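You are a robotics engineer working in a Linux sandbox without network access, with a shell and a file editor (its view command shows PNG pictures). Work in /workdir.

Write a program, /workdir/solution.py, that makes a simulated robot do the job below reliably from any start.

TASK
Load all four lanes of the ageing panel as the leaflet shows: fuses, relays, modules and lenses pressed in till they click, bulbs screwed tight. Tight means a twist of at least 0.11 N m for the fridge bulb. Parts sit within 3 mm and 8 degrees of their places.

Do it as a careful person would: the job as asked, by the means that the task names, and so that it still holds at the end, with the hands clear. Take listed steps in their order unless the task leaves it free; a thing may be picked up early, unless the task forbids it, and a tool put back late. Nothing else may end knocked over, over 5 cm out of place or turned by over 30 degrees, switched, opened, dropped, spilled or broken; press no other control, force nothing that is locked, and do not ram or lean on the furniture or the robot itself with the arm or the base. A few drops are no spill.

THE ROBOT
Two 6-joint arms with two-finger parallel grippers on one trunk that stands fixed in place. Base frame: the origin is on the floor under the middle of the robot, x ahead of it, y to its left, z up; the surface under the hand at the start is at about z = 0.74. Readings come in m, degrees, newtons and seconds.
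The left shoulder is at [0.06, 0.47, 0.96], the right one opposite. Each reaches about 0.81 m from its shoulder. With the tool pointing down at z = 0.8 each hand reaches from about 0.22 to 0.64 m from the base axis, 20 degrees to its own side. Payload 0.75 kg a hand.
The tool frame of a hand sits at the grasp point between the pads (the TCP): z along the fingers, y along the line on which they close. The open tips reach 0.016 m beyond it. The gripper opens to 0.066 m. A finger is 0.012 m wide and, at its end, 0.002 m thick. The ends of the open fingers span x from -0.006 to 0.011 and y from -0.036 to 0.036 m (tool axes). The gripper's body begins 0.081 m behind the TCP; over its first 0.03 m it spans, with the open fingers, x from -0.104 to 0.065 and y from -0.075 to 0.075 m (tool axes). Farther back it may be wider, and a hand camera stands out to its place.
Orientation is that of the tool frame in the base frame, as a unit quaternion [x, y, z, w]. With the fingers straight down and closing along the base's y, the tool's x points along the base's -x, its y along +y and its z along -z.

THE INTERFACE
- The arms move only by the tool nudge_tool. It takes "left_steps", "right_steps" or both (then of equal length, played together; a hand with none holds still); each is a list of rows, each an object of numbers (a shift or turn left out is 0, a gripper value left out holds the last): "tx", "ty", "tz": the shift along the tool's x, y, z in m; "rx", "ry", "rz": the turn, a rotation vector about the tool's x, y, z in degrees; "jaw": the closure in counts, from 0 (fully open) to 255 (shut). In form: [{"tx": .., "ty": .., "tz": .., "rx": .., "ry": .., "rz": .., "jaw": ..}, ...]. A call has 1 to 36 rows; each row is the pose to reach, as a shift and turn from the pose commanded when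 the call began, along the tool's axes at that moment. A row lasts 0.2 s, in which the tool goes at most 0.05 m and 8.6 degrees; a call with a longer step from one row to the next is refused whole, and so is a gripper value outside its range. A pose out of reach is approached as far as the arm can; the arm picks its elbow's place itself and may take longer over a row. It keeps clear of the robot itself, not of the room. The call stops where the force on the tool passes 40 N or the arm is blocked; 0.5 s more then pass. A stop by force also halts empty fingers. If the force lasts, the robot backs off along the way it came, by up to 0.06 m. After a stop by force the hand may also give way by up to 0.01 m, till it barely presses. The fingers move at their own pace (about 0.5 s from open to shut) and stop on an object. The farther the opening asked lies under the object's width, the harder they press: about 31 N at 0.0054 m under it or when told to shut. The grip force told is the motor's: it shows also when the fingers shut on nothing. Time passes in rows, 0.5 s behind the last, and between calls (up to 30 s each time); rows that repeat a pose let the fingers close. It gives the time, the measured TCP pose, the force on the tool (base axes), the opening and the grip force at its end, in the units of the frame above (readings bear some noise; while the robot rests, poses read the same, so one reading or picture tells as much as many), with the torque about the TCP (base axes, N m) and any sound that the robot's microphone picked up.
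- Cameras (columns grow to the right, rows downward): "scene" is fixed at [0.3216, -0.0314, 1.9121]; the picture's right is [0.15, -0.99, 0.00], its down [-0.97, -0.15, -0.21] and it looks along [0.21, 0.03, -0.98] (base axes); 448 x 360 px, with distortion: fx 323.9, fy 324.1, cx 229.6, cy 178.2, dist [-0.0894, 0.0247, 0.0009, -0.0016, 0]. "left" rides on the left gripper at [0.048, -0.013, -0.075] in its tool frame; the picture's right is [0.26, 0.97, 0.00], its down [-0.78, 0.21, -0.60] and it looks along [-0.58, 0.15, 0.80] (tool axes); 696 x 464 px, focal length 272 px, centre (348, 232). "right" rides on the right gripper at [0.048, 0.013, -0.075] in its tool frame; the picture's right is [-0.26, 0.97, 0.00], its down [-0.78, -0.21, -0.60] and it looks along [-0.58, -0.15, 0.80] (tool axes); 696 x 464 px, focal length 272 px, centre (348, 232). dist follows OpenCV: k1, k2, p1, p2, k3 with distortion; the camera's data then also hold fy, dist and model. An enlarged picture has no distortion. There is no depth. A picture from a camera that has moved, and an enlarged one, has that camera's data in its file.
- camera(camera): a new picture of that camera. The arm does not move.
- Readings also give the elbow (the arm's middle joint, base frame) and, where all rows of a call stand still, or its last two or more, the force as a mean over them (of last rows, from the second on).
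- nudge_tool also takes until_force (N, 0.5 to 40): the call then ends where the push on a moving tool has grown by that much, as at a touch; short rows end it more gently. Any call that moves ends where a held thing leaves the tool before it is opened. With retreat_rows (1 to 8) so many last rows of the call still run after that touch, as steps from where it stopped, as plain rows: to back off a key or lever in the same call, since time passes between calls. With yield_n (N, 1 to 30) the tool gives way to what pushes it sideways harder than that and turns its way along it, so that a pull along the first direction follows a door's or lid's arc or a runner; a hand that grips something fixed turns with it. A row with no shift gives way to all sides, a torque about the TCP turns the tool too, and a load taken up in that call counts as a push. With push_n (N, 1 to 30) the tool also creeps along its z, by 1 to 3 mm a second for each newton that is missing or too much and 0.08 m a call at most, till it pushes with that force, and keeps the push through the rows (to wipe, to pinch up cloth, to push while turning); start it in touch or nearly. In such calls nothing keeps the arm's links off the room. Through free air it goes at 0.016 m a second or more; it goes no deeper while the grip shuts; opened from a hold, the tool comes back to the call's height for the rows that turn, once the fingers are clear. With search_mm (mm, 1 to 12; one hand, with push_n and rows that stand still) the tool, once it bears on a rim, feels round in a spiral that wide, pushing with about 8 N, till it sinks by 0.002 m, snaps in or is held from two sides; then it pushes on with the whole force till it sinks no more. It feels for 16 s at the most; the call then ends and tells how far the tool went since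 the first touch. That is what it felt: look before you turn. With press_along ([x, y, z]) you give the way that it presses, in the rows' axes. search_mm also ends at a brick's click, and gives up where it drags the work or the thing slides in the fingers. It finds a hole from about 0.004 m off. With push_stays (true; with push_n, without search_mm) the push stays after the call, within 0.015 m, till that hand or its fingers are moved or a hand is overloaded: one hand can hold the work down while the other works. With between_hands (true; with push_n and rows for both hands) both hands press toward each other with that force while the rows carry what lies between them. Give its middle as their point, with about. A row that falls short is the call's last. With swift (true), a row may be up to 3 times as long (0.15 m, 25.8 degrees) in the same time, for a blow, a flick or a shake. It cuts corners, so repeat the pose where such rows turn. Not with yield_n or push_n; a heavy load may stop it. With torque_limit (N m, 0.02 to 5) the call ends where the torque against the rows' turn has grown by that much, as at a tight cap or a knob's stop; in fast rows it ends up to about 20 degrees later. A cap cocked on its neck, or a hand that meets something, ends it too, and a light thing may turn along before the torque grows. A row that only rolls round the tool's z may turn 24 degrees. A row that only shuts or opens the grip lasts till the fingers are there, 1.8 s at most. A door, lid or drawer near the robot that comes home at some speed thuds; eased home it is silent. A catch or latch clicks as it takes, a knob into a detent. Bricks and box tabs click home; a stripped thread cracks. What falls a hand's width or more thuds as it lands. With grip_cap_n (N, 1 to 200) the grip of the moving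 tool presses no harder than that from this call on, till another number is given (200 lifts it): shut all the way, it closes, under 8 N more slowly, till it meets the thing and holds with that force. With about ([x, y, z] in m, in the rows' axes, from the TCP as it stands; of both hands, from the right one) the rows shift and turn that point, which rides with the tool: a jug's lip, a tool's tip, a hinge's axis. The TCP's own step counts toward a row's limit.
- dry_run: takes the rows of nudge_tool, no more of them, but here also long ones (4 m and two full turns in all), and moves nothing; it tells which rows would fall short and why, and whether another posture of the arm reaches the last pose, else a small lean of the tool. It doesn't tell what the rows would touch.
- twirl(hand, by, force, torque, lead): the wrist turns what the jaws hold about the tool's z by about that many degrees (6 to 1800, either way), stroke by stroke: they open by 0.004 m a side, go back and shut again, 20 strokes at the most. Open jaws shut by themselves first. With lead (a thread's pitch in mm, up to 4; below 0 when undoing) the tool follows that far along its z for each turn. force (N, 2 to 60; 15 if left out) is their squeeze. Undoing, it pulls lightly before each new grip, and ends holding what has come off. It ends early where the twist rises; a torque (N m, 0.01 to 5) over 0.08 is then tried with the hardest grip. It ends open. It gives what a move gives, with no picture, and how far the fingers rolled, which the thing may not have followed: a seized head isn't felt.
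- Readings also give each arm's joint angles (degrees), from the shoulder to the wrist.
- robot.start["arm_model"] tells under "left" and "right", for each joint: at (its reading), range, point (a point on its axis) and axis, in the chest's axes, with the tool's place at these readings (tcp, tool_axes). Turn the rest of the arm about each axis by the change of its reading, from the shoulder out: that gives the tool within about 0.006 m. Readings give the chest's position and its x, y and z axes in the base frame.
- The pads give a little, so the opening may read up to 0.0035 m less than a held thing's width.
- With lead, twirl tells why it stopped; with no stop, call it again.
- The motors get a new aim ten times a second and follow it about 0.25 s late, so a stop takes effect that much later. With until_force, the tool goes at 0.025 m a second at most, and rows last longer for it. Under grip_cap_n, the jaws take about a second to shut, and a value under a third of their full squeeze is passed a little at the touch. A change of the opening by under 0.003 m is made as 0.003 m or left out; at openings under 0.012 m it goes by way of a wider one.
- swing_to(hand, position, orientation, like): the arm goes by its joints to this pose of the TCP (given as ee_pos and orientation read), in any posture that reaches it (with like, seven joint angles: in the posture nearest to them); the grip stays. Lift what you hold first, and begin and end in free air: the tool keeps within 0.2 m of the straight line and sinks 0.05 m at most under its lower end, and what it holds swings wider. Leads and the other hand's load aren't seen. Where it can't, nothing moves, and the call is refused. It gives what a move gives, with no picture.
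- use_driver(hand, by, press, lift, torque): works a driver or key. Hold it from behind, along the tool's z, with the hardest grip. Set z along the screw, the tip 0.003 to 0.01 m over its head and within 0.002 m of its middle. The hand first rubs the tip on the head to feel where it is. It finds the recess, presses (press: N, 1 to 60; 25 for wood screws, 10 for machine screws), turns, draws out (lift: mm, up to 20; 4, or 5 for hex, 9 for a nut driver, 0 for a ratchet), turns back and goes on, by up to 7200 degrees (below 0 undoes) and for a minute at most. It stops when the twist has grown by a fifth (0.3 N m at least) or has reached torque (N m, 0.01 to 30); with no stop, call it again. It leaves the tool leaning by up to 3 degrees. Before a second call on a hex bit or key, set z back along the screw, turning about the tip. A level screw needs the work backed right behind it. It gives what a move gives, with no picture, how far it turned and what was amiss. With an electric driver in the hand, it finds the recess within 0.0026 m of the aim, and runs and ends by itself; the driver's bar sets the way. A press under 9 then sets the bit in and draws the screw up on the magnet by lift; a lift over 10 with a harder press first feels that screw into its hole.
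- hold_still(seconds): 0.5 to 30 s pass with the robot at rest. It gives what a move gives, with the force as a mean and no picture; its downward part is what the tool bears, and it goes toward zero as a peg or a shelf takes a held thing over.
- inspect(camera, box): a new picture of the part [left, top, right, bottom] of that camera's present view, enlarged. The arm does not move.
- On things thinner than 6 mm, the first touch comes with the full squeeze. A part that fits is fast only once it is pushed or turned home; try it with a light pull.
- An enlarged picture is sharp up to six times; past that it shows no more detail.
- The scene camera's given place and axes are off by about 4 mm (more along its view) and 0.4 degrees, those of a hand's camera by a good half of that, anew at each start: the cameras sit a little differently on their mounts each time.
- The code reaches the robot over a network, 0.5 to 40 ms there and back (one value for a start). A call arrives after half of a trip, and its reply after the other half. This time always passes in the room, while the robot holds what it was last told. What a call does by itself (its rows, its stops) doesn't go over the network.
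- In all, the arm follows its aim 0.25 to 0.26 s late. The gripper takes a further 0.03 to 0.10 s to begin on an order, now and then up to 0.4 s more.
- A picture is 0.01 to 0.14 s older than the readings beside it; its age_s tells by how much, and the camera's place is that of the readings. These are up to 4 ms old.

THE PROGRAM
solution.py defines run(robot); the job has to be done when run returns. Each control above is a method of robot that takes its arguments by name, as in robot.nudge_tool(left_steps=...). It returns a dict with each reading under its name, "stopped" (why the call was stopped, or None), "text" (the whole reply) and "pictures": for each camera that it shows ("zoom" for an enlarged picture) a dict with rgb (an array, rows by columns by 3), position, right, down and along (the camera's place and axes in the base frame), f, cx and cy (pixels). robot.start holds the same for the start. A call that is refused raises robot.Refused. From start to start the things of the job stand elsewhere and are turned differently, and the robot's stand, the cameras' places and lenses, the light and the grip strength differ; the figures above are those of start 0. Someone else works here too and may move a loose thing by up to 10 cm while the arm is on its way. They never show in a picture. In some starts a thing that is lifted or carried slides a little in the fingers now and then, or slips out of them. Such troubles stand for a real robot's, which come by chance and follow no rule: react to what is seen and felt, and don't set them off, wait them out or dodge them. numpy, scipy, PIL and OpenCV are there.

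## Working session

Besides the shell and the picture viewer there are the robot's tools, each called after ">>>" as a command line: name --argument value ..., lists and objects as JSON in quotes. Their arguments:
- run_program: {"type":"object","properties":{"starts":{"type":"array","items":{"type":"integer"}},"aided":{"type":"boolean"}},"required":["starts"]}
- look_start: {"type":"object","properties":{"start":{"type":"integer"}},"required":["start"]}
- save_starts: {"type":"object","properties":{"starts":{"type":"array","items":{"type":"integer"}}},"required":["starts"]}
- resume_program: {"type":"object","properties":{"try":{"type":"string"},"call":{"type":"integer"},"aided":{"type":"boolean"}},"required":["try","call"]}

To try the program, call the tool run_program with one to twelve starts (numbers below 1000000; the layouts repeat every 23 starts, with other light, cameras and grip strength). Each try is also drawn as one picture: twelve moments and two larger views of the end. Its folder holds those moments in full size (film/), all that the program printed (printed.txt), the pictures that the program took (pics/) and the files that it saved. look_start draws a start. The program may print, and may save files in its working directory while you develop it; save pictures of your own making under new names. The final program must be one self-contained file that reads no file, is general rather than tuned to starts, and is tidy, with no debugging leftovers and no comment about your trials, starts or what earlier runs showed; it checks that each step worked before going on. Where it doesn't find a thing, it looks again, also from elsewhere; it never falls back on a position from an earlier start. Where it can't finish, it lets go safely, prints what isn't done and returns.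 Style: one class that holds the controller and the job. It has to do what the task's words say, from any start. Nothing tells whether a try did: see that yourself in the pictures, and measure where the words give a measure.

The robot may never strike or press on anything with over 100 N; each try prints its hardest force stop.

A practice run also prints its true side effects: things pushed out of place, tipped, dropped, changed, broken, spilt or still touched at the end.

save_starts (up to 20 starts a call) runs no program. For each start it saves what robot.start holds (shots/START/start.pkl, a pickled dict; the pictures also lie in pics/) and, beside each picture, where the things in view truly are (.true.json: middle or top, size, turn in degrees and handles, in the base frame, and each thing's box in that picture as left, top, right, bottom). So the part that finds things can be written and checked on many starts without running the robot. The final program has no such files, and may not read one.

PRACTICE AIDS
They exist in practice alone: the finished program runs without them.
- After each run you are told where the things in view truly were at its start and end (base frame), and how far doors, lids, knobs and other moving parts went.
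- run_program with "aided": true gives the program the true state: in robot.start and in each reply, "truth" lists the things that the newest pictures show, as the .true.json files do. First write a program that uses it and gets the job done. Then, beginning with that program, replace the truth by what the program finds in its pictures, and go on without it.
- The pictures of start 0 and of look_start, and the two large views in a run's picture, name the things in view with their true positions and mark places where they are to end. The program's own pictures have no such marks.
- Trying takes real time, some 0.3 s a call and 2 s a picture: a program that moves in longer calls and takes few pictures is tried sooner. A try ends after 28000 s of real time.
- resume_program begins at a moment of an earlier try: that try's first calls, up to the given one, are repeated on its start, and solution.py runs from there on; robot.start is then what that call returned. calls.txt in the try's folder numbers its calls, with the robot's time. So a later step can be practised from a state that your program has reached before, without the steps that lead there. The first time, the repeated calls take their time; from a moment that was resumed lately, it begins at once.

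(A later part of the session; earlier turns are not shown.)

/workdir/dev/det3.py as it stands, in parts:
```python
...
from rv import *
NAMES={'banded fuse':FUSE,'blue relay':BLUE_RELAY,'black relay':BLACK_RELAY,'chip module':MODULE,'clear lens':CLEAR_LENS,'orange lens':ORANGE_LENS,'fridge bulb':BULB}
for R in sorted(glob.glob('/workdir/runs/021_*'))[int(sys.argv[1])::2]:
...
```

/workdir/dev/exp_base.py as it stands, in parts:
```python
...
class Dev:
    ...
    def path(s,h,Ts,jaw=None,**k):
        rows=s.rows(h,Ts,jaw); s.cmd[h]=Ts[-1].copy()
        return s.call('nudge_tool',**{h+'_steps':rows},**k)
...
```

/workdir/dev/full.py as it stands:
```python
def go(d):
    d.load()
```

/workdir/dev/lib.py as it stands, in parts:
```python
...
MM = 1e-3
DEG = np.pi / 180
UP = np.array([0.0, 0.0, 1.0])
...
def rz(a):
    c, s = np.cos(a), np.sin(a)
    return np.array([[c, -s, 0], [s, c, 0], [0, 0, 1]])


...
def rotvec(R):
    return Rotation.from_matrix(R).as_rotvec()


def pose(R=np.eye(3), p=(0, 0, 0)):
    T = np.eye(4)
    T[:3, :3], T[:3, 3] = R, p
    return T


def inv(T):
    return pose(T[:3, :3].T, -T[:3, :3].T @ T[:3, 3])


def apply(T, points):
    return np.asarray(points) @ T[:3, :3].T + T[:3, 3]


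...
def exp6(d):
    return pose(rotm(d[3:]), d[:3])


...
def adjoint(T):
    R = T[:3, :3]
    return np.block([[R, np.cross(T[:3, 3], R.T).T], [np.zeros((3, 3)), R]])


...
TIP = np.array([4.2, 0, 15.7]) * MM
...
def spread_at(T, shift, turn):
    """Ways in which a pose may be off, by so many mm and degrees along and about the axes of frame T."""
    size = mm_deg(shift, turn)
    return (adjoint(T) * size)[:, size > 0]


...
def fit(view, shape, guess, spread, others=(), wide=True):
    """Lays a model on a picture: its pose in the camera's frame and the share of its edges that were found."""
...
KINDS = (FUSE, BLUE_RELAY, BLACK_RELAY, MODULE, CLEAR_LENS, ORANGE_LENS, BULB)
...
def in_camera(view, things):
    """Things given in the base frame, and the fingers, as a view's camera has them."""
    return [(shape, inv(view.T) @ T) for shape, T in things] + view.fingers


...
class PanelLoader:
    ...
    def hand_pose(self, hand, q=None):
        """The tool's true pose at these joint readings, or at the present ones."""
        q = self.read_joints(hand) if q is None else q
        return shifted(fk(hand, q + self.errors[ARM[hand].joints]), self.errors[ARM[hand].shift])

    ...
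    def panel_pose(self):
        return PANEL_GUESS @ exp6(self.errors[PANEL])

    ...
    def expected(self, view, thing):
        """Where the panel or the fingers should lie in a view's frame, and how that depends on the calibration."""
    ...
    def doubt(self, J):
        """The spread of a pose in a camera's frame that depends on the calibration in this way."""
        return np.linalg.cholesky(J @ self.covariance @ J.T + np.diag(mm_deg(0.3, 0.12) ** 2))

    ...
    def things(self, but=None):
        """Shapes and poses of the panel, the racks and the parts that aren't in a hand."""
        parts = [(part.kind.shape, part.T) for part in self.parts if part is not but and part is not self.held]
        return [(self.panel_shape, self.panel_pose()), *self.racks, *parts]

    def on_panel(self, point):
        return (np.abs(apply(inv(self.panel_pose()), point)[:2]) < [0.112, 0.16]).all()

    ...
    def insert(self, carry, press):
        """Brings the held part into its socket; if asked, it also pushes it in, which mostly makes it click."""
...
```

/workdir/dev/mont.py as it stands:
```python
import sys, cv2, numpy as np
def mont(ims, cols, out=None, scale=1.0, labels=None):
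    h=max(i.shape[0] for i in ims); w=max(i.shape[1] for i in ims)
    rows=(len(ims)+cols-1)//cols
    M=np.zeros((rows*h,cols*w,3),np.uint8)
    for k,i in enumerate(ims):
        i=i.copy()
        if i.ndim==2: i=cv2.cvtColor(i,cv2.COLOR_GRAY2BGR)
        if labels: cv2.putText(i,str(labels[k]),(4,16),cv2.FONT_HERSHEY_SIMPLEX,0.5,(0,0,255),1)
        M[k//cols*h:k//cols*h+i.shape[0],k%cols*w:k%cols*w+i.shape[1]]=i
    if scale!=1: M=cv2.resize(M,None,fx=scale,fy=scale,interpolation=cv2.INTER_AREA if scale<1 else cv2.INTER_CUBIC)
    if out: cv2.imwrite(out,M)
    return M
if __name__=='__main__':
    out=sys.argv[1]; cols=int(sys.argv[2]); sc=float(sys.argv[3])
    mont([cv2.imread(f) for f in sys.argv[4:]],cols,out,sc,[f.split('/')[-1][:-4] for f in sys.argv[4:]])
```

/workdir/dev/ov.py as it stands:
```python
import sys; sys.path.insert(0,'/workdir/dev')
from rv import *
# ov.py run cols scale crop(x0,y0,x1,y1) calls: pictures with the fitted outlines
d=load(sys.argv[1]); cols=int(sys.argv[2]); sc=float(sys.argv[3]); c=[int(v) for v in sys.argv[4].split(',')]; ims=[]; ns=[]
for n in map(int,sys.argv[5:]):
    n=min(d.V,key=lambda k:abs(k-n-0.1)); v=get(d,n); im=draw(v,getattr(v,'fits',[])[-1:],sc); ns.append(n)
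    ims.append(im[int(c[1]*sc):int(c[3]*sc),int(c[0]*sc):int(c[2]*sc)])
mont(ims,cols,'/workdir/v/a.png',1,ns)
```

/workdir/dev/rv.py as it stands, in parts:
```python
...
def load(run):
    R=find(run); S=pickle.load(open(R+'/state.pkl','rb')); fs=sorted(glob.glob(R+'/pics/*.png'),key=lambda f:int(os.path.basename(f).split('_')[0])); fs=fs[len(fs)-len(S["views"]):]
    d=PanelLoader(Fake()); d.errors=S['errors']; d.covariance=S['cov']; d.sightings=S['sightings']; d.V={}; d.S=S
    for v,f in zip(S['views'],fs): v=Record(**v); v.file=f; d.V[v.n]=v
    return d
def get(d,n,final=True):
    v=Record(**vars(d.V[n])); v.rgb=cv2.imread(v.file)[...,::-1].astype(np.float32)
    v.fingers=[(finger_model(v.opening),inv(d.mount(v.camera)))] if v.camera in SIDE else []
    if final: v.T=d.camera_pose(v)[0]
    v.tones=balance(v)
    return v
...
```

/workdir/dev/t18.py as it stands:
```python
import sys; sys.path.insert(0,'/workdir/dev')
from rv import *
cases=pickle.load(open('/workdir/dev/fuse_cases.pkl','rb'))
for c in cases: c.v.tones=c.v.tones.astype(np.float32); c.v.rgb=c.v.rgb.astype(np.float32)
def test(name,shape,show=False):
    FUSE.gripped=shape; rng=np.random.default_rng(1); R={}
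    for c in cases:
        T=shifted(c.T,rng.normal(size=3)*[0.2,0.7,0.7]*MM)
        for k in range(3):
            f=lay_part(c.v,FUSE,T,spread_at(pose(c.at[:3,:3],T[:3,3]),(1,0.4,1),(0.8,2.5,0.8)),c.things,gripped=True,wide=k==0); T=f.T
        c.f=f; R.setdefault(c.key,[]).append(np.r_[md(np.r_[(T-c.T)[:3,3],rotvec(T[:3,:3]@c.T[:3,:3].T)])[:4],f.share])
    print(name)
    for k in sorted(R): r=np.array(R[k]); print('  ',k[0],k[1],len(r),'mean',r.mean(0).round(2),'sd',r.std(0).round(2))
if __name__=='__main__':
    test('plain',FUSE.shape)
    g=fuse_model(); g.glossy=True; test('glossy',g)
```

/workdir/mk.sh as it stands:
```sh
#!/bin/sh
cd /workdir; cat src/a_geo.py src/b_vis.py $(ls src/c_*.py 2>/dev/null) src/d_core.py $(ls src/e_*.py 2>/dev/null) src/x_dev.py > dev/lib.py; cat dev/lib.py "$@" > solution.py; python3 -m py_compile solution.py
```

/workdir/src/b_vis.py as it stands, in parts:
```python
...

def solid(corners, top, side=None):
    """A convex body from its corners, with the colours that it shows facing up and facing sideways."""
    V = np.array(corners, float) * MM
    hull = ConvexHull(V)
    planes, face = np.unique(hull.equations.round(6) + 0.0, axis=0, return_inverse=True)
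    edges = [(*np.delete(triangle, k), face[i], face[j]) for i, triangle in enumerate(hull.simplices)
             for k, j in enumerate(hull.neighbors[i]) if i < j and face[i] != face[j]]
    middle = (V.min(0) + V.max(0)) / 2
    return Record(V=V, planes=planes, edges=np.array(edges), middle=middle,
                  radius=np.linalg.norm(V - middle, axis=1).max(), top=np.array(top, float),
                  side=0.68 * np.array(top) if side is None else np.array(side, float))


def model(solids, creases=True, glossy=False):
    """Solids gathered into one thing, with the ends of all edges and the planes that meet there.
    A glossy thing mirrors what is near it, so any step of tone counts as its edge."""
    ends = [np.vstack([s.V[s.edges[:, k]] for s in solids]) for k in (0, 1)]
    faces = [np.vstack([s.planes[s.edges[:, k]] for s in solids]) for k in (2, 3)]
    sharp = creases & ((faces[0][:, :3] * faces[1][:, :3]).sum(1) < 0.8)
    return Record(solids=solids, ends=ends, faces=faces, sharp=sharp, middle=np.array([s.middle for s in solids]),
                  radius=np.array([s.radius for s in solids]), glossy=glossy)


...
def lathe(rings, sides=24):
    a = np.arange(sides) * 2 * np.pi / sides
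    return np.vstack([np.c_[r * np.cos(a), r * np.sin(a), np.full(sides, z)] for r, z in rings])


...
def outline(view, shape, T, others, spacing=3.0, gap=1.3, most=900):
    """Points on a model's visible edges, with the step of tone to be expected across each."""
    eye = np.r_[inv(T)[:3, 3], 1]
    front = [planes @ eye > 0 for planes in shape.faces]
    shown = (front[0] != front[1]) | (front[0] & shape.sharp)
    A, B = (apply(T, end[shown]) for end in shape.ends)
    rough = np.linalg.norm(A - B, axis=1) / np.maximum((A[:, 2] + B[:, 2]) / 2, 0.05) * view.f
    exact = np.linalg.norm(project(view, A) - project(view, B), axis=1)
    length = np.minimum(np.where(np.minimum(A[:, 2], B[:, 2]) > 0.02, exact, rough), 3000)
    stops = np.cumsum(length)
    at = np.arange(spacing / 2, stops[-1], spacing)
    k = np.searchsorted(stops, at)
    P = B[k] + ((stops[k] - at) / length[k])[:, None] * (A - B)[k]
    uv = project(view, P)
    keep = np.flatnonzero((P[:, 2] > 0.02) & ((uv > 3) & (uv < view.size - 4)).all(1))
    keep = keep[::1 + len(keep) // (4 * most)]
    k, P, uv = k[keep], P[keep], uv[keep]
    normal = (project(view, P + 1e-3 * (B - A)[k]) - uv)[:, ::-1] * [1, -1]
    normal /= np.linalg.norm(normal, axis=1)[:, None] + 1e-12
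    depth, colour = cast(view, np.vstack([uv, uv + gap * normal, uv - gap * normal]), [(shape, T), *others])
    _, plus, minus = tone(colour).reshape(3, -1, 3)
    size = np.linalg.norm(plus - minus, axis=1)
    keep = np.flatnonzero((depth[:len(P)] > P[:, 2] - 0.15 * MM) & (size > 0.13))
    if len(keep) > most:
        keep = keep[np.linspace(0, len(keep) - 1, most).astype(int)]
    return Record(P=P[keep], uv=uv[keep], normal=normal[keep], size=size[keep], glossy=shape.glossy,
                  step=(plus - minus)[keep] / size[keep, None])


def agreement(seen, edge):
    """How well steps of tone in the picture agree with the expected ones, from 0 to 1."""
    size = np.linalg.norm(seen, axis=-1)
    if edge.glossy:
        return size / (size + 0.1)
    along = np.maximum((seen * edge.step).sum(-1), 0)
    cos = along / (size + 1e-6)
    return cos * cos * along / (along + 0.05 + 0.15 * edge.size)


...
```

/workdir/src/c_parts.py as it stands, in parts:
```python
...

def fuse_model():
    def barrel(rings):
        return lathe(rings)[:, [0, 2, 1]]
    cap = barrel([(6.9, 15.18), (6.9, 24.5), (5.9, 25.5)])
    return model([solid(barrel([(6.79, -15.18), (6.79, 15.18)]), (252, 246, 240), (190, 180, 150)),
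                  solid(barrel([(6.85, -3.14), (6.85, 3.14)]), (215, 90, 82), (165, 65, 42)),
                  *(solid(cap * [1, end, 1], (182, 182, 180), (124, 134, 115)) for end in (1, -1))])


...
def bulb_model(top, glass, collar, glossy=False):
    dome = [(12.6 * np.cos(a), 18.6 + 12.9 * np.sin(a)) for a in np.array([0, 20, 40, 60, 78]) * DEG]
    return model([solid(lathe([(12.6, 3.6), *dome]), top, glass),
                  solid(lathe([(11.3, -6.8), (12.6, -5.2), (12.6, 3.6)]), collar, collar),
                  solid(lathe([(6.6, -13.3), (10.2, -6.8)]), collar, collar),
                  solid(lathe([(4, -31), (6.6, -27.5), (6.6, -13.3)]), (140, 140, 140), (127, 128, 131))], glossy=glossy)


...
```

View /workdir/v/a.png

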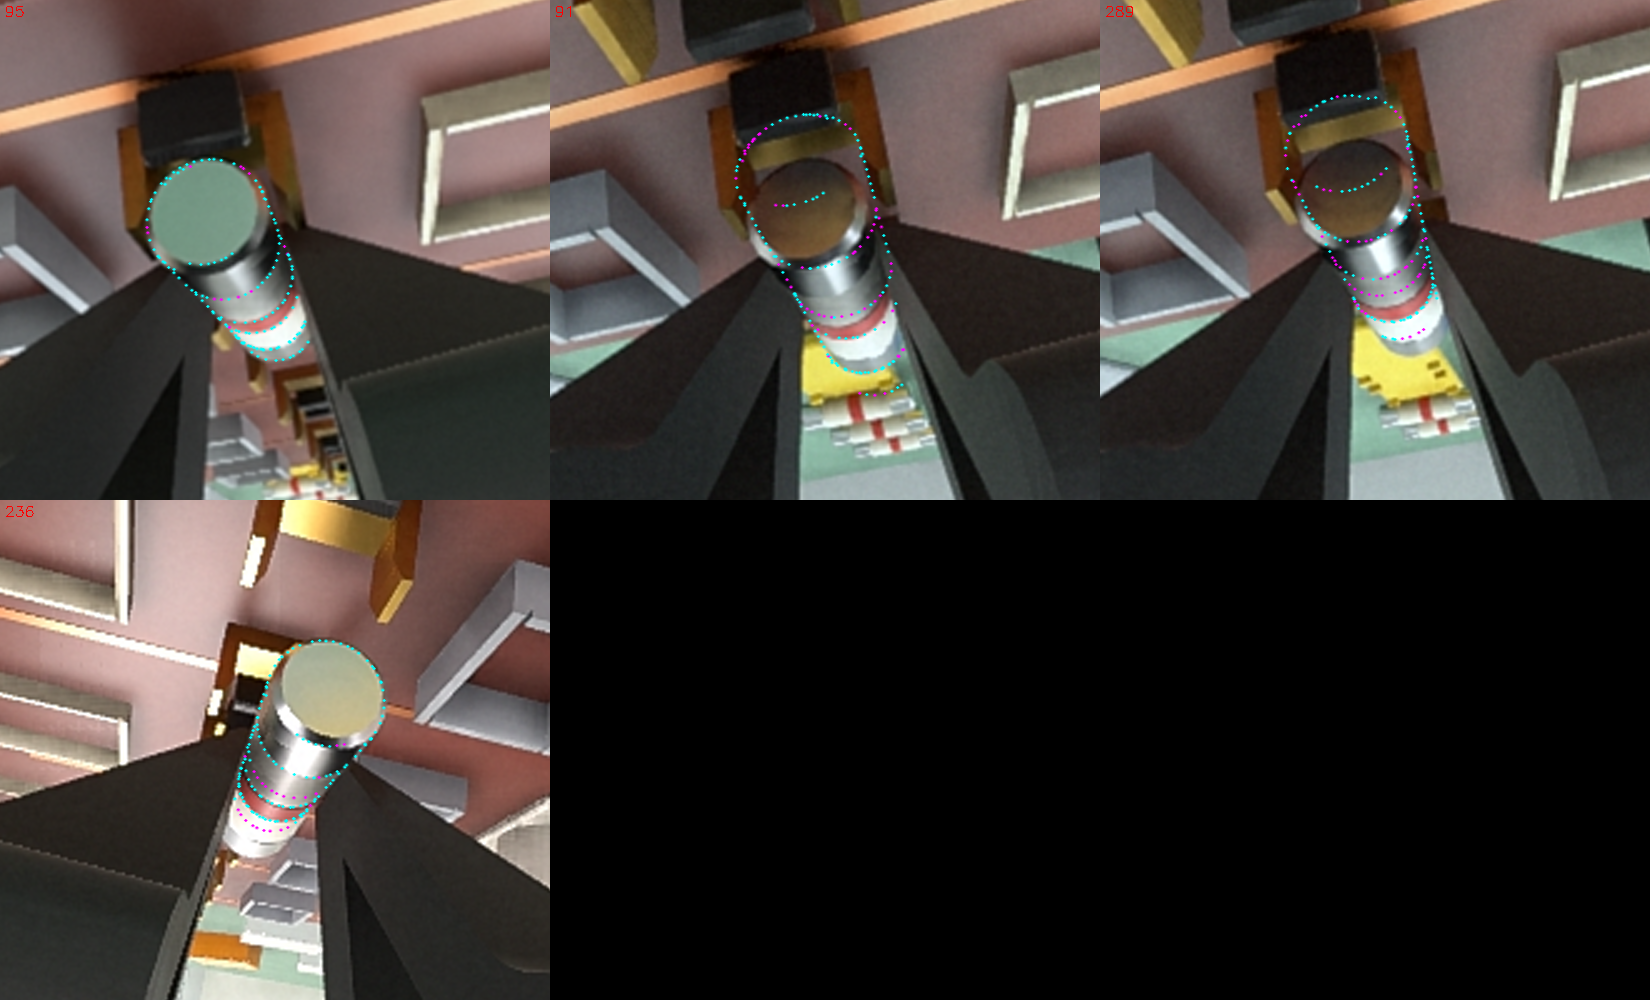

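```bash
cd /workdir && python3 - <<'E'
import re
p='src/b_vis.py'; s=open(p).read()
s=s.replace('''def solid(corners, top, side=None):
    """A convex body from its corners, with the colours that it shows facing up and facing sideways."""''','''def solid(corners, top, side=None, glossy=False):
    """A convex body from its corners, with the colours that it shows facing up and facing sideways.
    A glossy body mirrors what is near it, so any step of tone counts as its edge."""''')
s=s.replace('''edges=np.array(edges), middle=middle,
''','''edges=np.array(edges), middle=middle, glossy=glossy,
''')
s=s.replace('''def model(solids, creases=True, glossy=False):
    """Solids gathered into one thing, with the ends of all edges and the planes that meet there.
    A glossy thing mirrors what is near it, so any step of tone counts as its edge."""''','''def model(solids, creases=True):
    """Solids gathered into one thing, with the ends of all edges and the planes that meet there."""''')
s=s.replace('''radius=np.array([s.radius for s in solids]), glossy=glossy)''','''radius=np.array([s.radius for s in solids]),
                  glossy=np.concatenate([[s.glossy] * len(s.edges) for s in solids]))''')
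s=s.replace('''size=size[keep], glossy=shape.glossy,
                  step=(plus - minus)[keep] / size[keep, None])''','''size=size[keep],
                  glossy=shape.glossy[shown][k][keep], step=(plus - minus)[keep] / size[keep, None])''')
s=s.replace('''    if edge.glossy:
        return size / (size + 0.1)
    along = np.maximum((seen * edge.step).sum(-1), 0)
    cos = along / (size + 1e-6)
    return cos * cos * along / (along + 0.05 + 0.15 * edge.size)''','''    along = np.maximum((seen * edge.step).sum(-1), 0)
    cos = along / (size + 1e-6)
    return np.where(edge.glossy, size / (size + 0.1), cos * cos * along / (along + 0.05 + 0.15 * edge.size))''')
open(p,'w').write(s)
p='src/c_parts.py'; s=open(p).read()
s=s.replace('def fuse_model():','def fuse_model(glossy=False):').replace('(182, 182, 180), (124, 134, 115)) for end','(182, 182, 180), (124, 134, 115), glossy) for end')
s=s.replace('''    return model([solid(lathe([(12.6, 3.6), *dome]), top, glass),
                  solid(lathe([(11.3, -6.8), (12.6, -5.2), (12.6, 3.6)]), collar, collar),
                  solid(lathe([(6.6, -13.3), (10.2, -6.8)]), collar, collar),
                  solid(lathe([(4, -31), (6.6, -27.5), (6.6, -13.3)]), (140, 140, 140), (127, 128, 131))], glossy=glossy)''','''    return model([solid(lathe([(12.6, 3.6), *dome]), top, glass, glossy),
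                  solid(lathe([(11.3, -6.8), (12.6, -5.2), (12.6, 3.6)]), collar, collar, glossy),
                  solid(lathe([(6.6, -13.3), (10.2, -6.8)]), collar, collar, glossy),
                  solid(lathe([(4, -31), (6.6, -27.5), (6.6, -13.3)]), (140, 140, 140), (127, 128, 131), glossy)])''')
open(p,'w').write(s)
E
./mk.sh dev/full.py; cd dev; python3 t17.py; cat > t19.py <<'E'
from t18 import *
def fm(r=6.9,L=25.5,ch=1.0,end=None):
    def barrel(rings): return lathe(rings)[:, [0, 2, 1]]
    cap = barrel([(r, 15.18), (r, L-ch), (r-ch, L)])
    so=[solid(barrel([(6.79, -15.18), (6.79, 15.18)]), (252, 246, 240), (190, 180, 150)), solid(barrel([(6.85, -3.14), (6.85, 3.14)]), (215, 90, 82), (165, 65, 42)),
        *(solid(cap * [1, e, 1], (182, 182, 180), (124, 134, 115),True) for e in (1, -1))]
    if end: so+=[solid(barrel([(r-ch,L-0.5),(r-ch,L+0.02)])*[1,e,1],(40,40,40),(40,40,40),True) for e in (1,-1)]
    return model(so)
test('hybrid',fm()); test('hybrid+end',fm(end=1))
E
python3 t19.py
```

```text
52
hybrid
   left 0 16 mean [0.53 0.34 0.51 0.27 0.88] sd [0.19 0.27 0.38 0.39 0.02]
   right 0 12 mean [ 0.26 -0.4   0.85  0.47  0.87] sd [0.18 1.21 0.23 0.94 0.11]
   right 1 3 mean [ 0.46 -0.32  0.69 -0.43  0.92] sd [0.21 0.41 0.19 0.3  0.01]
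   right 2 6 mean [ 0.57 -0.2   0.49 -0.38  0.89] sd [0.36 0.47 0.35 0.35 0.01]
   right 3 15 mean [ 0.52 -0.36  0.32 -0.83  0.91] sd [0.23 0.52 0.39 1.44 0.02]
hybrid+end
   left 0 16 mean [0.46 0.82 0.7  0.46 0.91] sd [0.19 0.32 0.41 0.37 0.02]
   right 0 12 mean [ 0.26 -0.19  0.71  0.97  0.88] sd [0.12 0.47 0.81 2.79 0.12]
   right 1 3 mean [ 0.44 -0.45  0.77 -0.54  0.91] sd [0.2  0.43 0.19 0.28 0.01]
   right 2 6 mean [ 0.56 -0.3   0.55 -0.51  0.91] sd [0.35 0.5  0.36 0.34 0.01]
   right 3 15 mean [ 0.44 -0.96  0.58 -1.11  0.92] sd [0.23 0.41 0.37 1.46 0.03]
```

```bash
cd /workdir/dev; sed -i '$d' t19.py; cat >> t19.py <<'E'
test('r6.97',fm(r=6.97)); test('r7 ch1.1',fm(r=7.0,ch=1.1)); test('ch.9',fm(r=6.95,ch=0.9))
E
python3 t19.py
```

```text
r6.97
   left 0 16 mean [ 0.61 -0.17  0.27  0.07  0.88] sd [0.2  0.27 0.39 0.38 0.03]
   right 0 12 mean [0.32 0.06 0.62 0.67 0.88] sd [0.19 1.24 0.22 0.87 0.11]
   right 1 3 mean [ 0.54  0.12  0.42 -0.23  0.92] sd [0.22 0.44 0.22 0.31 0.01]
   right 2 6 mean [ 0.63  0.11  0.26 -0.22  0.91] sd [0.37 0.39 0.3  0.34 0.02]
   right 3 15 mean [ 0.59  0.15  0.07 -0.64  0.91] sd [0.22 0.55 0.39 1.46 0.02]
r7 ch1.1
   left 0 16 mean [ 0.6  -0.12  0.27  0.12  0.88] sd [0.2  0.26 0.39 0.4  0.03]
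   right 0 12 mean [0.38 0.2  0.53 0.93 0.88] sd [0.08 0.51 0.51 1.98 0.12]
   right 1 3 mean [ 0.5   0.01  0.48 -0.31  0.93] sd [0.22 0.39 0.18 0.33 0.02]
   right 2 6 mean [ 0.61 -0.01  0.34 -0.28  0.9 ] sd [0.37 0.39 0.31 0.37 0.01]
   right 3 15 mean [ 0.58  0.03  0.11 -0.74  0.91] sd [0.23 0.61 0.41 1.41 0.03]
ch.9
   left 0 16 mean [ 0.64 -0.4   0.19 -0.05  0.89] sd [0.2  0.28 0.39 0.37 0.02]
   right 0 12 mean [0.4  0.48 0.41 1.17 0.88] sd [0.05 0.52 0.56 2.14 0.11]
   right 1 3 mean [ 0.57  0.34  0.32 -0.1   0.92] sd [0.22 0.41 0.19 0.3  0.01]
   right 2 6 mean [ 0.67  0.28  0.16 -0.08  0.91] sd [0.38 0.38 0.33 0.33 0.02]
   right 3 15 mean [ 0.61  0.28  0.01 -0.54  0.91] sd [0.22 0.51 0.39 1.47 0.02]
```

```bash
cd /workdir && ls runs/035_start1 | head; sed -n '/#471 /,/#495 /p' runs/035_start1/dev.txt | cut -c1-250 | grep -v "^   al"
```

```text
calls.txt
dev.txt
film
film.png
pics
printed.txt
solution.py
state.pkl
   #471 nu r 5  t 703.4 p 467.0 -201.1 820.1 F 0 -1 -5 M 0.04 -0.16 0.05 w 47.5 0.1 
   sight 472 panel ('0.74 581', array([ 0.07,  0.08,  0.02, -0.02, -0.01, -0.04]))
   home orange lens 0.99 0.44 [-0.22 -0.01  0.74 -0.01  0.07 -0.61] at [ 465.  -210.4  776.2] [([0.469, -0.205, 0.776], -91.0, 0)]
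   ===== clear lens 2
PLAN clear lens right cost 2.4 from [ 0.588 -0.312  0.751] yaw -9 lean 15 q [19, 45, 79, -9, 41, 32] to 2 [ 0.466 -0.14   0.775] yaw -1 lean 15 q [43, 39, 85, -13, 43, 51]
   #473 nu r 12  t 707.0 p 593.0 -303.7 797.7 F -7 -2 2 M -0.1 0.15 0.02 w 47.5 0.0 
   find clear lens 1.00 0.71 [ 1.34 -0.28 -1.56  0.   -0.   -0.16] at [ 589.3 -312.7  749.7] [([0.594, -0.306, 0.751], -98.0, 0)]
   #475 nu r 7  t 709.1 p 594.6 -303.3 773.2 F 2 0 4 M 0.0 0.15 -0.06 w 47.5 0.0 
   #476 nu r 2  t 710.1 p 594.4 -303.4 772.9 F 1 0 2 M -0.03 0.17 -0.07 w 47.5 0.0 
   #477 nu r 2  t 711.0 p 591.4 -304.7 767.7 F -7 -3 2 M 0.03 -0.15 0.04 w 47.5 0.0 
   #478 nu r 2  t 712.0 p 593.2 -304.0 769.2 F 3 1 -5 M 0.11 -0.03 -0.02 w 47.5 0.2 
   #479 nu r 2  t 712.9 p 594.1 -303.8 771.6 F 4 2 -5 M 0.12 -0.12 0.0 w 47.5 0.0 
   #480 nu r 1 {'grip_cap_n': 200} t 714.3 p 594.9 -304.3 774.4 F 5 1 -5 M 0.02 0.0 -0.04 w 35.6 31.0 
   held clear lens 0.99 0.67 [ 1.26 -0.24  2.83 -0.14  0.92 -0.16] at [ 590.5 -313.   752.6] [([0.595, -0.306, 0.754], -98.0, 0)]
   #482 nu r 3  t 715.6 p 594.0 -303.3 788.6 F 3 2 -5 M -0.11 0.1 0.02 w 35.6 31.2 
   #483 nu r 17  t 719.6 p 465.4 -130.1 815.8 F 1 0 3 M -0.08 0.12 -0.08 w 35.6 31.1 
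   sight 484 panel ('0.71 629', array([ 0.03, -0.04,  0.01,  0.  , -0.03, -0.04]))
   held clear lens 0.95 0.54 [-0.99  0.1   0.42  0.03 -1.07  0.2 ] at [ 465.1 -139.9  795.3] [([0.468, -0.134, 0.795], -91.0, 1)]
   #485 nu r 4  t 721.6 p 466.9 -128.4 805.3 F -6 -5 1 M 0.04 -0.08 0.02 w 35.6 30.6 
   sight 486 panel ('0.69 617', array([ 0.19, -0.11, -0.17, -0.  ,  0.02, -0.04]))
   held clear lens 0.79 0.06 [ 0.03 -0.05 -0.06 -0.11  0.26 -0.11] at [ 466.1 -138.2  784.7] [([0.469, -0.133, 0.785], -90.0, 0)]
   #487 nu r 2  t 723.1 p 467.1 -128.3 805.3 F -2 -3 2 M -0.06 0.04 0.01 w 35.6 31.1 
   #488 nu r 2  t 724.1 p 467.5 -128.9 805.2 F -3 -2 2 M 0.08 0.04 -0.09 w 35.6 30.8 
   #489 nu r 5  t 725.6 p 466.3 -130.7 797.8 F -2 -2 3 M 0.05 -0.05 -0.02 w 35.6 31.3 
   sight 490 panel ('0.69 608', array([-0.05, -0.  , -0.41, -0.03,  0.05, -0.  ]))
   held clear lens 0.97 0.06 [-0.02  0.05  0.04  0.1  -0.22  0.08] at [ 465.3 -140.7  777.3] [([0.469, -0.135, 0.777], -90.0, 1)]
   off [-0.55 -0.41  1.57 -0.67  0.36  0.19]
   #491 nu r 6  t 727.9 p 466.4 -130.6 795.8 F -4 -4 17 M 0.14 -0.21 0.07 w 35.6 30.7 
   pressed 12 [-0.02  0.16 -2.01  0.14  0.23 -0.21]
   #492 nu r 6  t 729.7 p 466.5 -130.6 795.5 F -2 -3 24 M 0.33 0.06 0.14 w 35.6 30.9 
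   pressed 20 [-0.1   0.1  -0.33  0.23  0.37  0.04]
   #493 nu r 2  t 730.6 p 466.6 -130.8 796.0 F 0 0 0 M -0.04 -0.04 0.06 w 35.6 31.0 
   #494 nu r 1  t 731.5 p 466.6 -130.8 796.1 F -4 -3 -1 M 0.07 -0.15 0.08 w 47.5 0.1 
   #495 nu r 5  t 733.1 p 466.4 -130.3 820.6 F 2 2 -4 M 0.1 -0.15 0.04 w 47.5 0.2 
```

```bash
cd /workdir && sed -n '/#293 /,/#351 /p' runs/035_start1/dev.txt | grep -A1 "sight\|find\|off" | grep -v "^--\|   #\| al " | cut -c1-200; python3 dev/ov.py 35:1 3 2 190,60,510,330 213 217 236 240 300 305 312 318 325
```

```text
   sight 294 panel ('0.81 732', array([ 0.14,  0.27, -0.2 , -0.04, -0.04, -0.02]))
   home black relay 0.82 0.22 [ 0.72  0.35 -0.23  3.1   0.03  0.53] at [561.2 -72.  782.4] [([0.563, -0.065, 0.782], -91.0, 1)]
   find blue relay 0.89 0.42 [ 2.97 -0.89  0.14  0.   -0.    2.89] at [386.9 219.3 758.1] [([0.384, 0.225, 0.758], -90.0, 0)]
   sight 305 panel ('0.87 782', array([-0.4 , -0.24,  0.5 ,  0.12, -0.15, -0.41]))
   held blue relay 0.74 0.32 [-0.12 -0.19 -0.32  1.29 -0.78 -0.25] at [560.1  -2.8 805.8] [([0.561, 0.005, 0.806], -91.0, 1)]
   sight 307 panel ('0.75 675', array([-0.39, -0.12,  0.01,  0.06,  0.05, -0.19]))
   held blue relay 0.54 0.28 [ 0.19  0.24  0.12 -0.57 -0.79  0.42] at [561.4  -4.5 797.3] [([0.562, 0.003, 0.798], -90.0, 2)]
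   sight 312 panel ('0.73 472', array([-0.22, -0.04,  0.18,  0.07, -0.02, -0.2 ]))
   held blue relay 0.52 0.22 [0.12 0.11 0.36 0.56 3.4  0.71] at [561.7  -3.  791.2] [([0.562, 0.005, 0.791], -91.0, 2)]
   off [-0.44 -0.4   9.07  0.44  3.08  0.71]
   sight 316 panel ('0.72 650', array([-0.04, -0.25, -0.22,  0.14,  0.05, -0.04]))
   held blue relay 0.66 0.20 [ 0.8   0.18 -1.12 -0.37  5.78 -0.13] at [564.2  -3.  792.5] [([0.563, 0.004, 0.794], -90.0, 4)]
   sight 318 panel ('0.71 419', array([-0.19, -0.02, -0.45,  0.12,  0.04, -0.08]))
   held blue relay 0.55 0.18 [-1.01  0.04  0.81 -0.55 -5.84 -0.15] at [559.9  -2.2 792.2] [([0.56, 0.005, 0.792], -91.0, 5)]
   sight 326 panel ('0.73 655', array([ 0.1 , -0.09,  0.15,  0.18,  0.01, -0.1 ]))
   held blue relay 0.51 0.19 [-0.13 -0.05  0.09  0.02 -0.09 -0.34] at [560.7  -1.7 791.6] [([0.561, 0.005, 0.792], -91.0, 2)]
   off [-1.42  0.6   9.72 -1.42 -2.17 -0.56]
   sight 330 panel ('0.70 628', array([-0.17, -0.16,  0.02,  0.09, -0.02, -0.11]))
   held blue relay 0.59 0.23 [-0.19 -0.03 -0.04  1.09  4.49 -0.55] at [562.3  -2.6 791.6] [([0.562, 0.005, 0.792], -91.0, 3)]
   sight 336 panel ('0.71 429', array([-0.22,  0.02,  0.07,  0.08,  0.09, -0.08]))
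   held blue relay 0.83 0.24 [ 0.47  0.11 -0.07 -0.44  0.52 -0.87] at [563.5  -2.1 789.5] [([0.563, 0.005, 0.79], -91.0, 1)]
   off [ 1.35  0.23  7.39 -0.33  1.49 -0.82]
   sight 342 panel ('0.83 692', array([ 0.3 , -0.54,  0.51,  0.11, -0.06, -0.19]))
   home blue relay 0.94 0.33 [ 1.14  1.22  1.52 -2.62  0.21  1.43] at [563.7  -1.1 783. ] [([0.563, 0.006, 0.784], -89.0, 4)]
```

View /workdir/v/a.png

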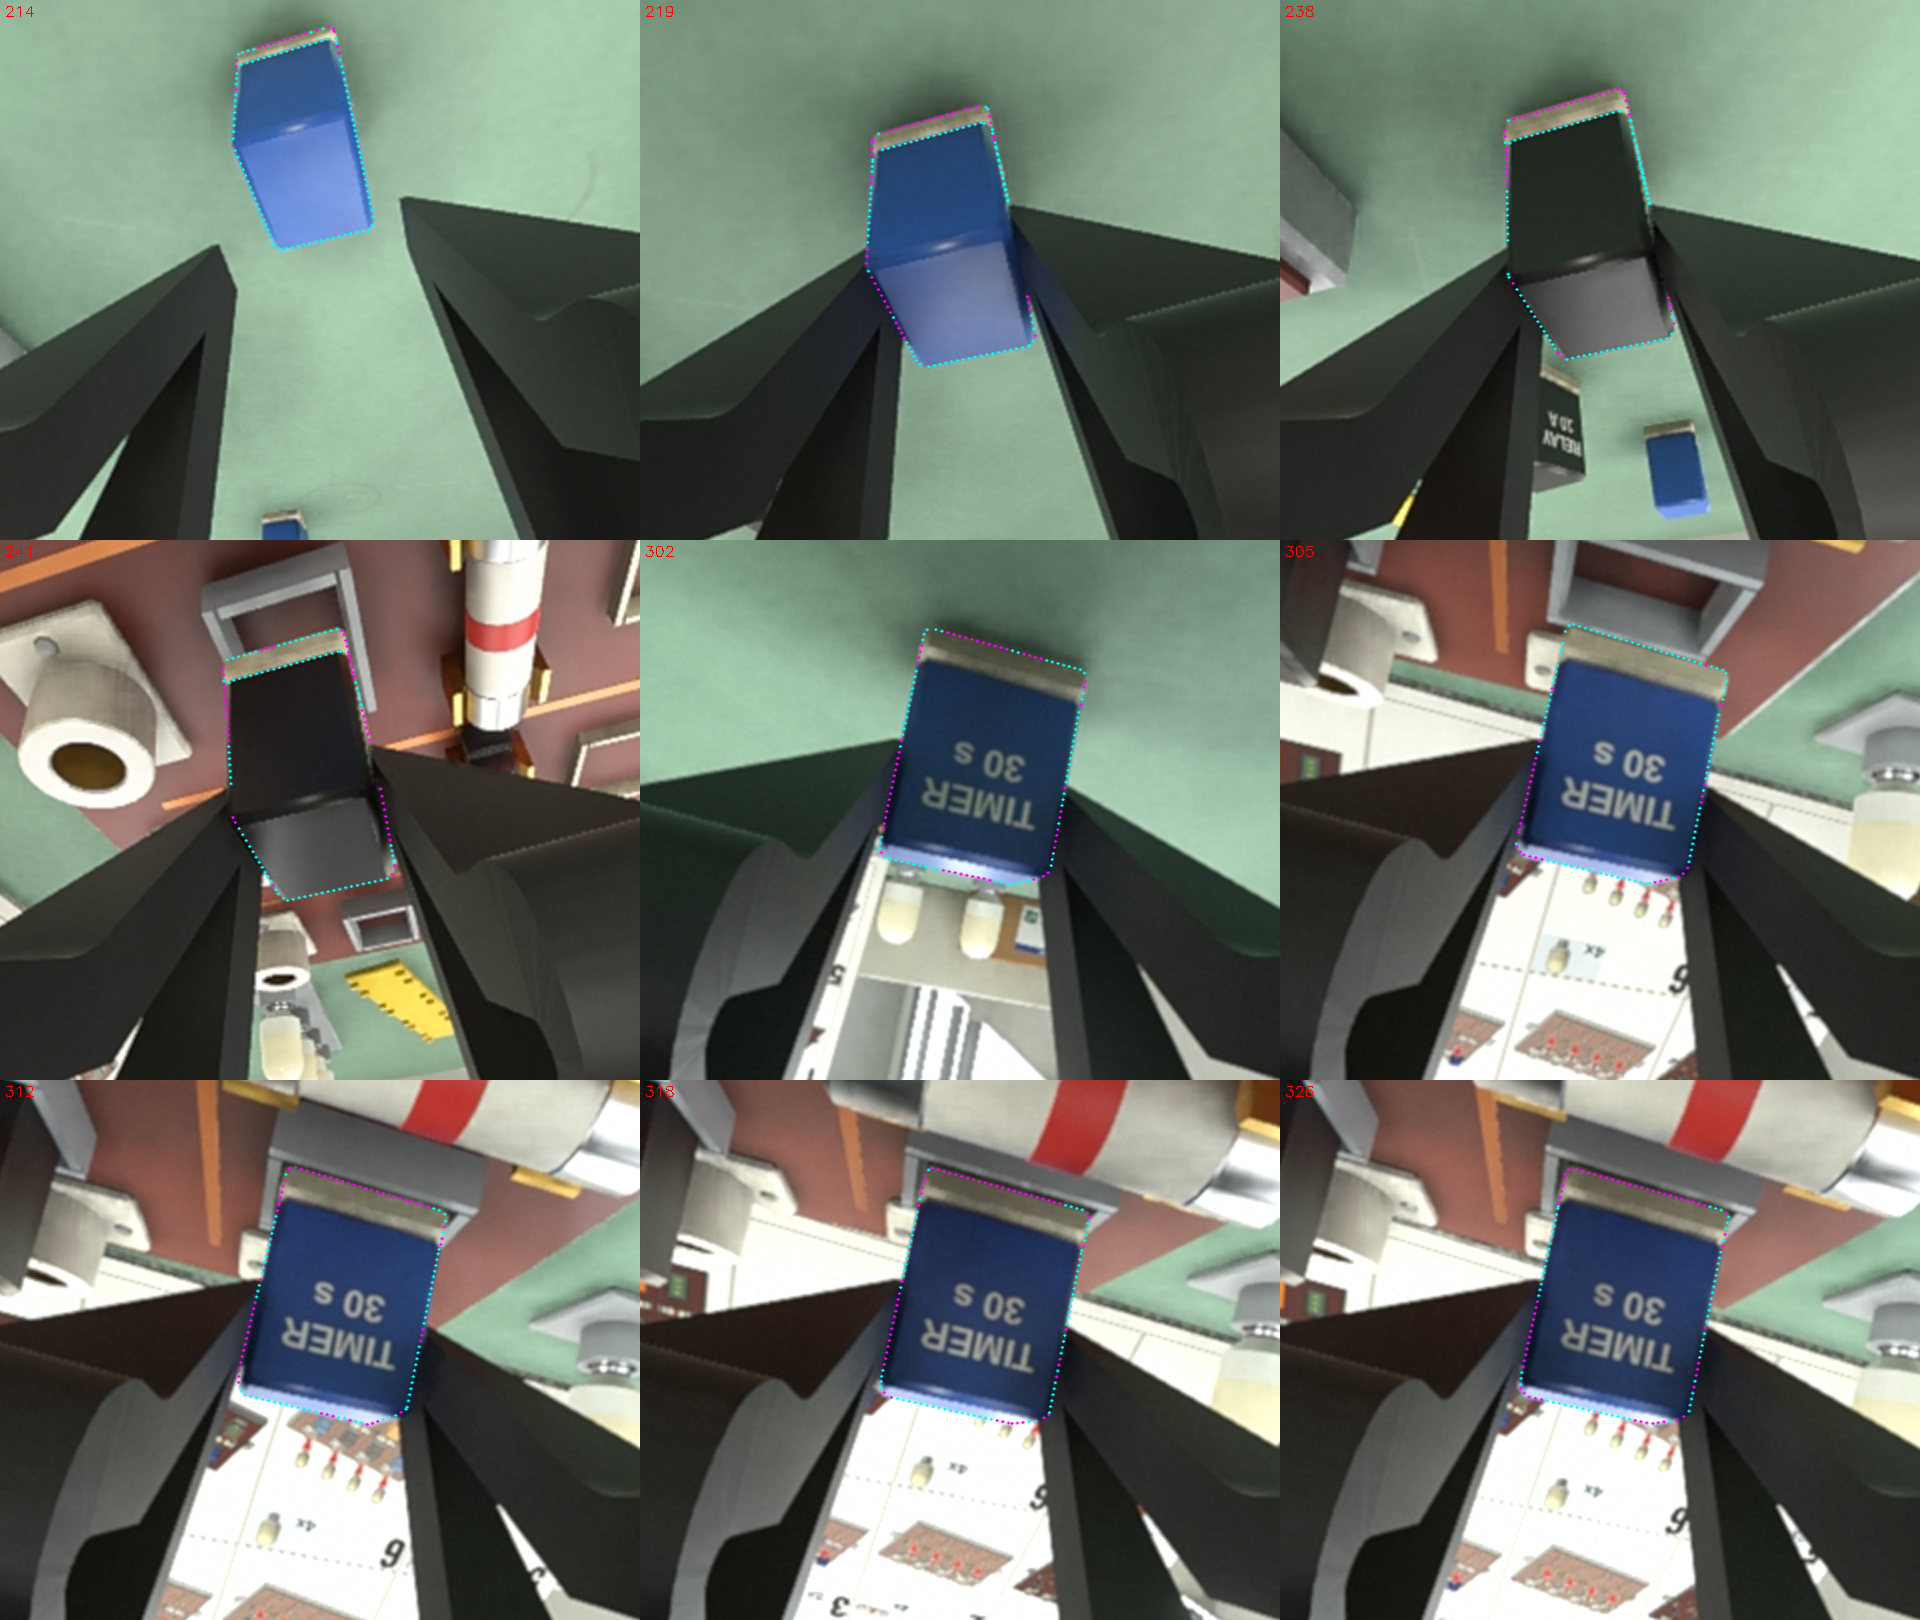

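```bash
cd /workdir && cat > dev/t20.py <<'E'
# held cases: pictures with a part in the grip and its true pose
import sys; sys.path.insert(0,'/workdir/dev')
from rv import *
NAMES={'banded fuse':0,'blue relay':1,'black relay':2,'chip module':3,'clear lens':4,'orange lens':5}
cases=[]
for run in sys.argv[1:]:
    d=load(run); per={}; P=d.panel_pose(); TRUE=pose(rz(0),(0.5343,-0.1,0.7645))
    shift=P@inv(pose(P[:3,:3],(0.5343,-0.1,0.7645)))
    for n,v in d.V.items():
        if v.camera=='scene' or not v.truth: continue
        at=d.hand_pose(v.camera,v.q); tip=apply(at,TIP)
        for t in v.truth:
            if t['name'] not in NAMES or NAMES[t['name']]==0: continue
            kind=KINDS[NAMES[t['name']]]; c=apply(shift,t['centre'])
            if np.linalg.norm(c-tip)>0.009 or t['tilt']>1 or np.abs(kind.widths-0.001-v.opening).min()>0.002: continue
            if d.on_panel(tip) and sum(np.linalg.norm(np.array(u['centre'])[:2]-t['centre'][:2])<0.02 for u in v.truth)>1+('lens' in t['name']): continue
            T=pose(rz((t['yaw']+90)*DEG),c); T=min((T@pose(rz(k*np.pi/2)) for k in (0,2)),key=lambda T:0)
            if min(abs(abs(at[:3,1]@T[:3,j])-1)+abs(2*kind.half[j]-0.001-v.opening)*10 for j in (0,1))>0.03: continue
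            per.setdefault((v.camera,kind.name,round(tip[1]/0.07),round(tip[0]/0.1)),[]).append((n,t,T,kind,at))
    for key,l in per.items():
        for n,t,T,kind,at in l[:2]:
            v=get(d,n); things=[(d.panel_shape,P)]
            for u in v.truth:
                if u is not t and u['name'] in NAMES and u['tilt']<15: things.append((KINDS[NAMES[u['name']]].shape,pose(rz((u['yaw']+90)*DEG),apply(shift,u['centre']))))
            if d.on_panel(T[:3,3]):
                g,J=d.expected(v,'panel'); f=fit(v,d.panel_shape,g,d.doubt(J),in_camera(v,[(kind.shape,T)]+things[1:]))
                if f.share>0.4: v.T=P@inv(f.T)
            v.tones=v.tones.astype(np.float16); v.rgb=v.rgb.astype(np.uint8)
            cases.append(Record(run=run,n=n,kind=KINDS.index(kind),v=v,T=T,at=at,things=things,t=t,panel=d.on_panel(T[:3,3])))
pickle.dump(cases,open('/workdir/dev/held_cases.pkl','wb')); print(len(cases),np.bincount([c.kind for c in cases]))
E
time python3 dev/t20.py 35:0 35:1 35:2 35:3
cat > dev/t21.py <<'E'
import sys; sys.path.insert(0,'/workdir/dev')
from rv import *
cases=pickle.load(open('/workdir/dev/held_cases.pkl','rb'))
def gl(m):
    m=Record(**vars(m)); m.glossy=np.ones_like(m.glossy); return m
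def lay(c,shape,T,sh,tu,wide):
    v=Record(**vars(c.v)); v.rgb=v.rgb.astype(np.float32); into=inv(v.T)
    f=fit(v,shape,into@T,adjoint(into)@spread_at(pose(c.at[:3,:3],T[:3,3]),(sh,0.4,sh),(0.8,tu,0.8)),in_camera(v,c.things),wide); f.T=v.T@f.T; return f
def test(name,method,kinds=(1,2,3,4,5),noise=(0.7,2)):
    rng=np.random.default_rng(1); R={}
    for c in cases:
        if c.kind not in kinds: continue
        T=exp6(spread_at(pose(c.at[:3,:3],c.T[:3,3]),(noise[0],0,noise[0]),(0,noise[1],0))@rng.normal(size=3))@c.T
        c.f=f=method(c,KINDS[c.kind],T); A=c.at[:3,:3]; h=np.cross(A[:,1],UP)
        dp=(f.T-c.T)[:3,3]; c.e=np.r_[dp@h/MM,dp[2]/MM,rotvec(f.T[:3,:3]@c.T[:3,:3].T)@A[:,1]/DEG,f.share]
        R.setdefault((c.kind,c.panel),[]).append(c.e)
    print(name)
    for k in sorted(R): r=np.array(R[k]); print('  ',KINDS[k[0]].name,k[1],len(r),'mean',r.mean(0).round(2),'sd',r.std(0).round(2),'bad',((abs(r[:,:3]-np.median(r[:,:3],axis=0))>[1.5,1.5,3]).any(1)).sum())
if __name__=='__main__':
    test('plain',lambda c,k,T:lay(c,k.shape,T,1,2.5,True))
    test('glossy narrow',lambda c,k,T:lay(c,gl(k.shape),T,1,2.5,False))
    test('plain+glossy',lambda c,k,T:lay(c,gl(k.shape),lay(c,k.shape,T,1,2.5,True).T,1,2.5,False))
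E
time python3 dev/t21.py
```

```text
69 [ 0 21  8 20 10 10]
plain
   blue relay False 11 mean [ 1.26  0.72 -0.4   0.63] sd [1.85 0.8  0.73 0.06] bad 5
   blue relay True 10 mean [ 0.47  0.17 -0.18  0.74] sd [0.84 0.49 0.96 0.07] bad 1
   black relay False 6 mean [ 1.45  0.4  -0.04  0.64] sd [0.88 1.03 1.9  0.09] bad 1
   black relay True 2 mean [-0.41  0.58 -0.77  0.69] sd [1.84 0.54 1.15 0.11] bad 2
   module False 8 mean [-2.47  0.33 -0.08  0.95] sd [1.21 0.48 0.22 0.03] bad 3
   module True 12 mean [-0.12  1.11 -0.34  0.9 ] sd [0.92 0.32 0.46 0.04] bad 2
   clear lens False 4 mean [-1.15 -1.23  1.44  0.99] sd [0.32 0.26 0.32 0.  ] bad 0
   clear lens True 6 mean [ 0.28  0.59 -0.7   0.9 ] sd [0.61 0.4  0.43 0.06] bad 0
   orange lens False 4 mean [-2.9  -1.55 -0.04  0.92] sd [1.19 0.34 0.27 0.05] bad 1
   orange lens True 6 mean [-0.27  0.73 -0.48  0.9 ] sd [0.82 0.25 0.6  0.04] bad 1
glossy narrow
   blue relay False 11 mean [1.08 0.32 0.33 0.87] sd [1.92 1.31 3.65 0.15] bad 6
   blue relay True 10 mean [ 0.56 -0.09  0.31  0.91] sd [1.05 0.68 1.43 0.03] bad 2
   black relay False 6 mean [1.31 0.02 0.64 0.77] sd [0.46 1.23 1.39 0.17] bad 2
   black relay True 2 mean [-1.44 -0.29 -1.99  0.82] sd [3.07 0.22 3.63 0.16] bad 2
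   module False 8 mean [-1.33  0.03  2.95  0.71] sd [1.23 0.99 3.99 0.22] bad 3
   module True 12 mean [-0.57  1.11 -1.14  0.89] sd [0.99 0.41 1.6  0.08] bad 3
   clear lens False 4 mean [-1.24 -1.2   1.39  0.99] sd [0.24 0.24 0.33 0.01] bad 0
   clear lens True 6 mean [ 0.08  0.28 -1.74  0.91] sd [0.34 0.57 1.72 0.11] bad 1
   orange lens False 4 mean [-2.49 -1.3   1.79  0.81] sd [1.12 0.72 1.35 0.17] bad 1
   orange lens True 6 mean [-0.28  0.73 -0.5   0.97] sd [0.83 0.26 0.6  0.01] bad 1
plain+glossy
   blue relay False 11 mean [ 1.17  0.87 -0.83  0.93] sd [2.02 0.76 0.74 0.03] bad 5
   blue relay True 10 mean [ 0.44  0.19 -0.14  0.92] sd [0.87 0.48 0.74 0.03] bad 1
   black relay False 6 mean [1.59 0.44 1.13 0.89] sd [0.92 0.81 2.73 0.05] bad 1
   black relay True 2 mean [1.47 0.02 0.88 0.97] sd [0.11 0.05 0.38 0.  ] bad 0
   module False 8 mean [-2.55  0.43 -0.01  0.95] sd [1.23 0.48 0.22 0.01] bad 3
   module True 12 mean [-0.15  1.14 -0.33  0.92] sd [0.93 0.34 0.45 0.02] bad 2
   clear lens False 4 mean [-1.15 -1.22  1.42  0.99] sd [0.46 0.32 0.34 0.  ] bad 0
   clear lens True 6 mean [ 0.3   0.6  -0.66  0.98] sd [0.63 0.4  0.47 0.02] bad 0
   orange lens False 4 mean [-2.84 -1.62 -0.25  0.97] sd [1.17 0.47 0.45 0.01] bad 1
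   orange lens True 6 mean [-0.29  0.75 -0.49  0.97] sd [0.83 0.26 0.62 0.01] bad 1
real	0m11.359s
user	0m19.713s
sys	0m0.921s

real	0m15.100s
user	0m14.353s
sys	0m1.437s
```

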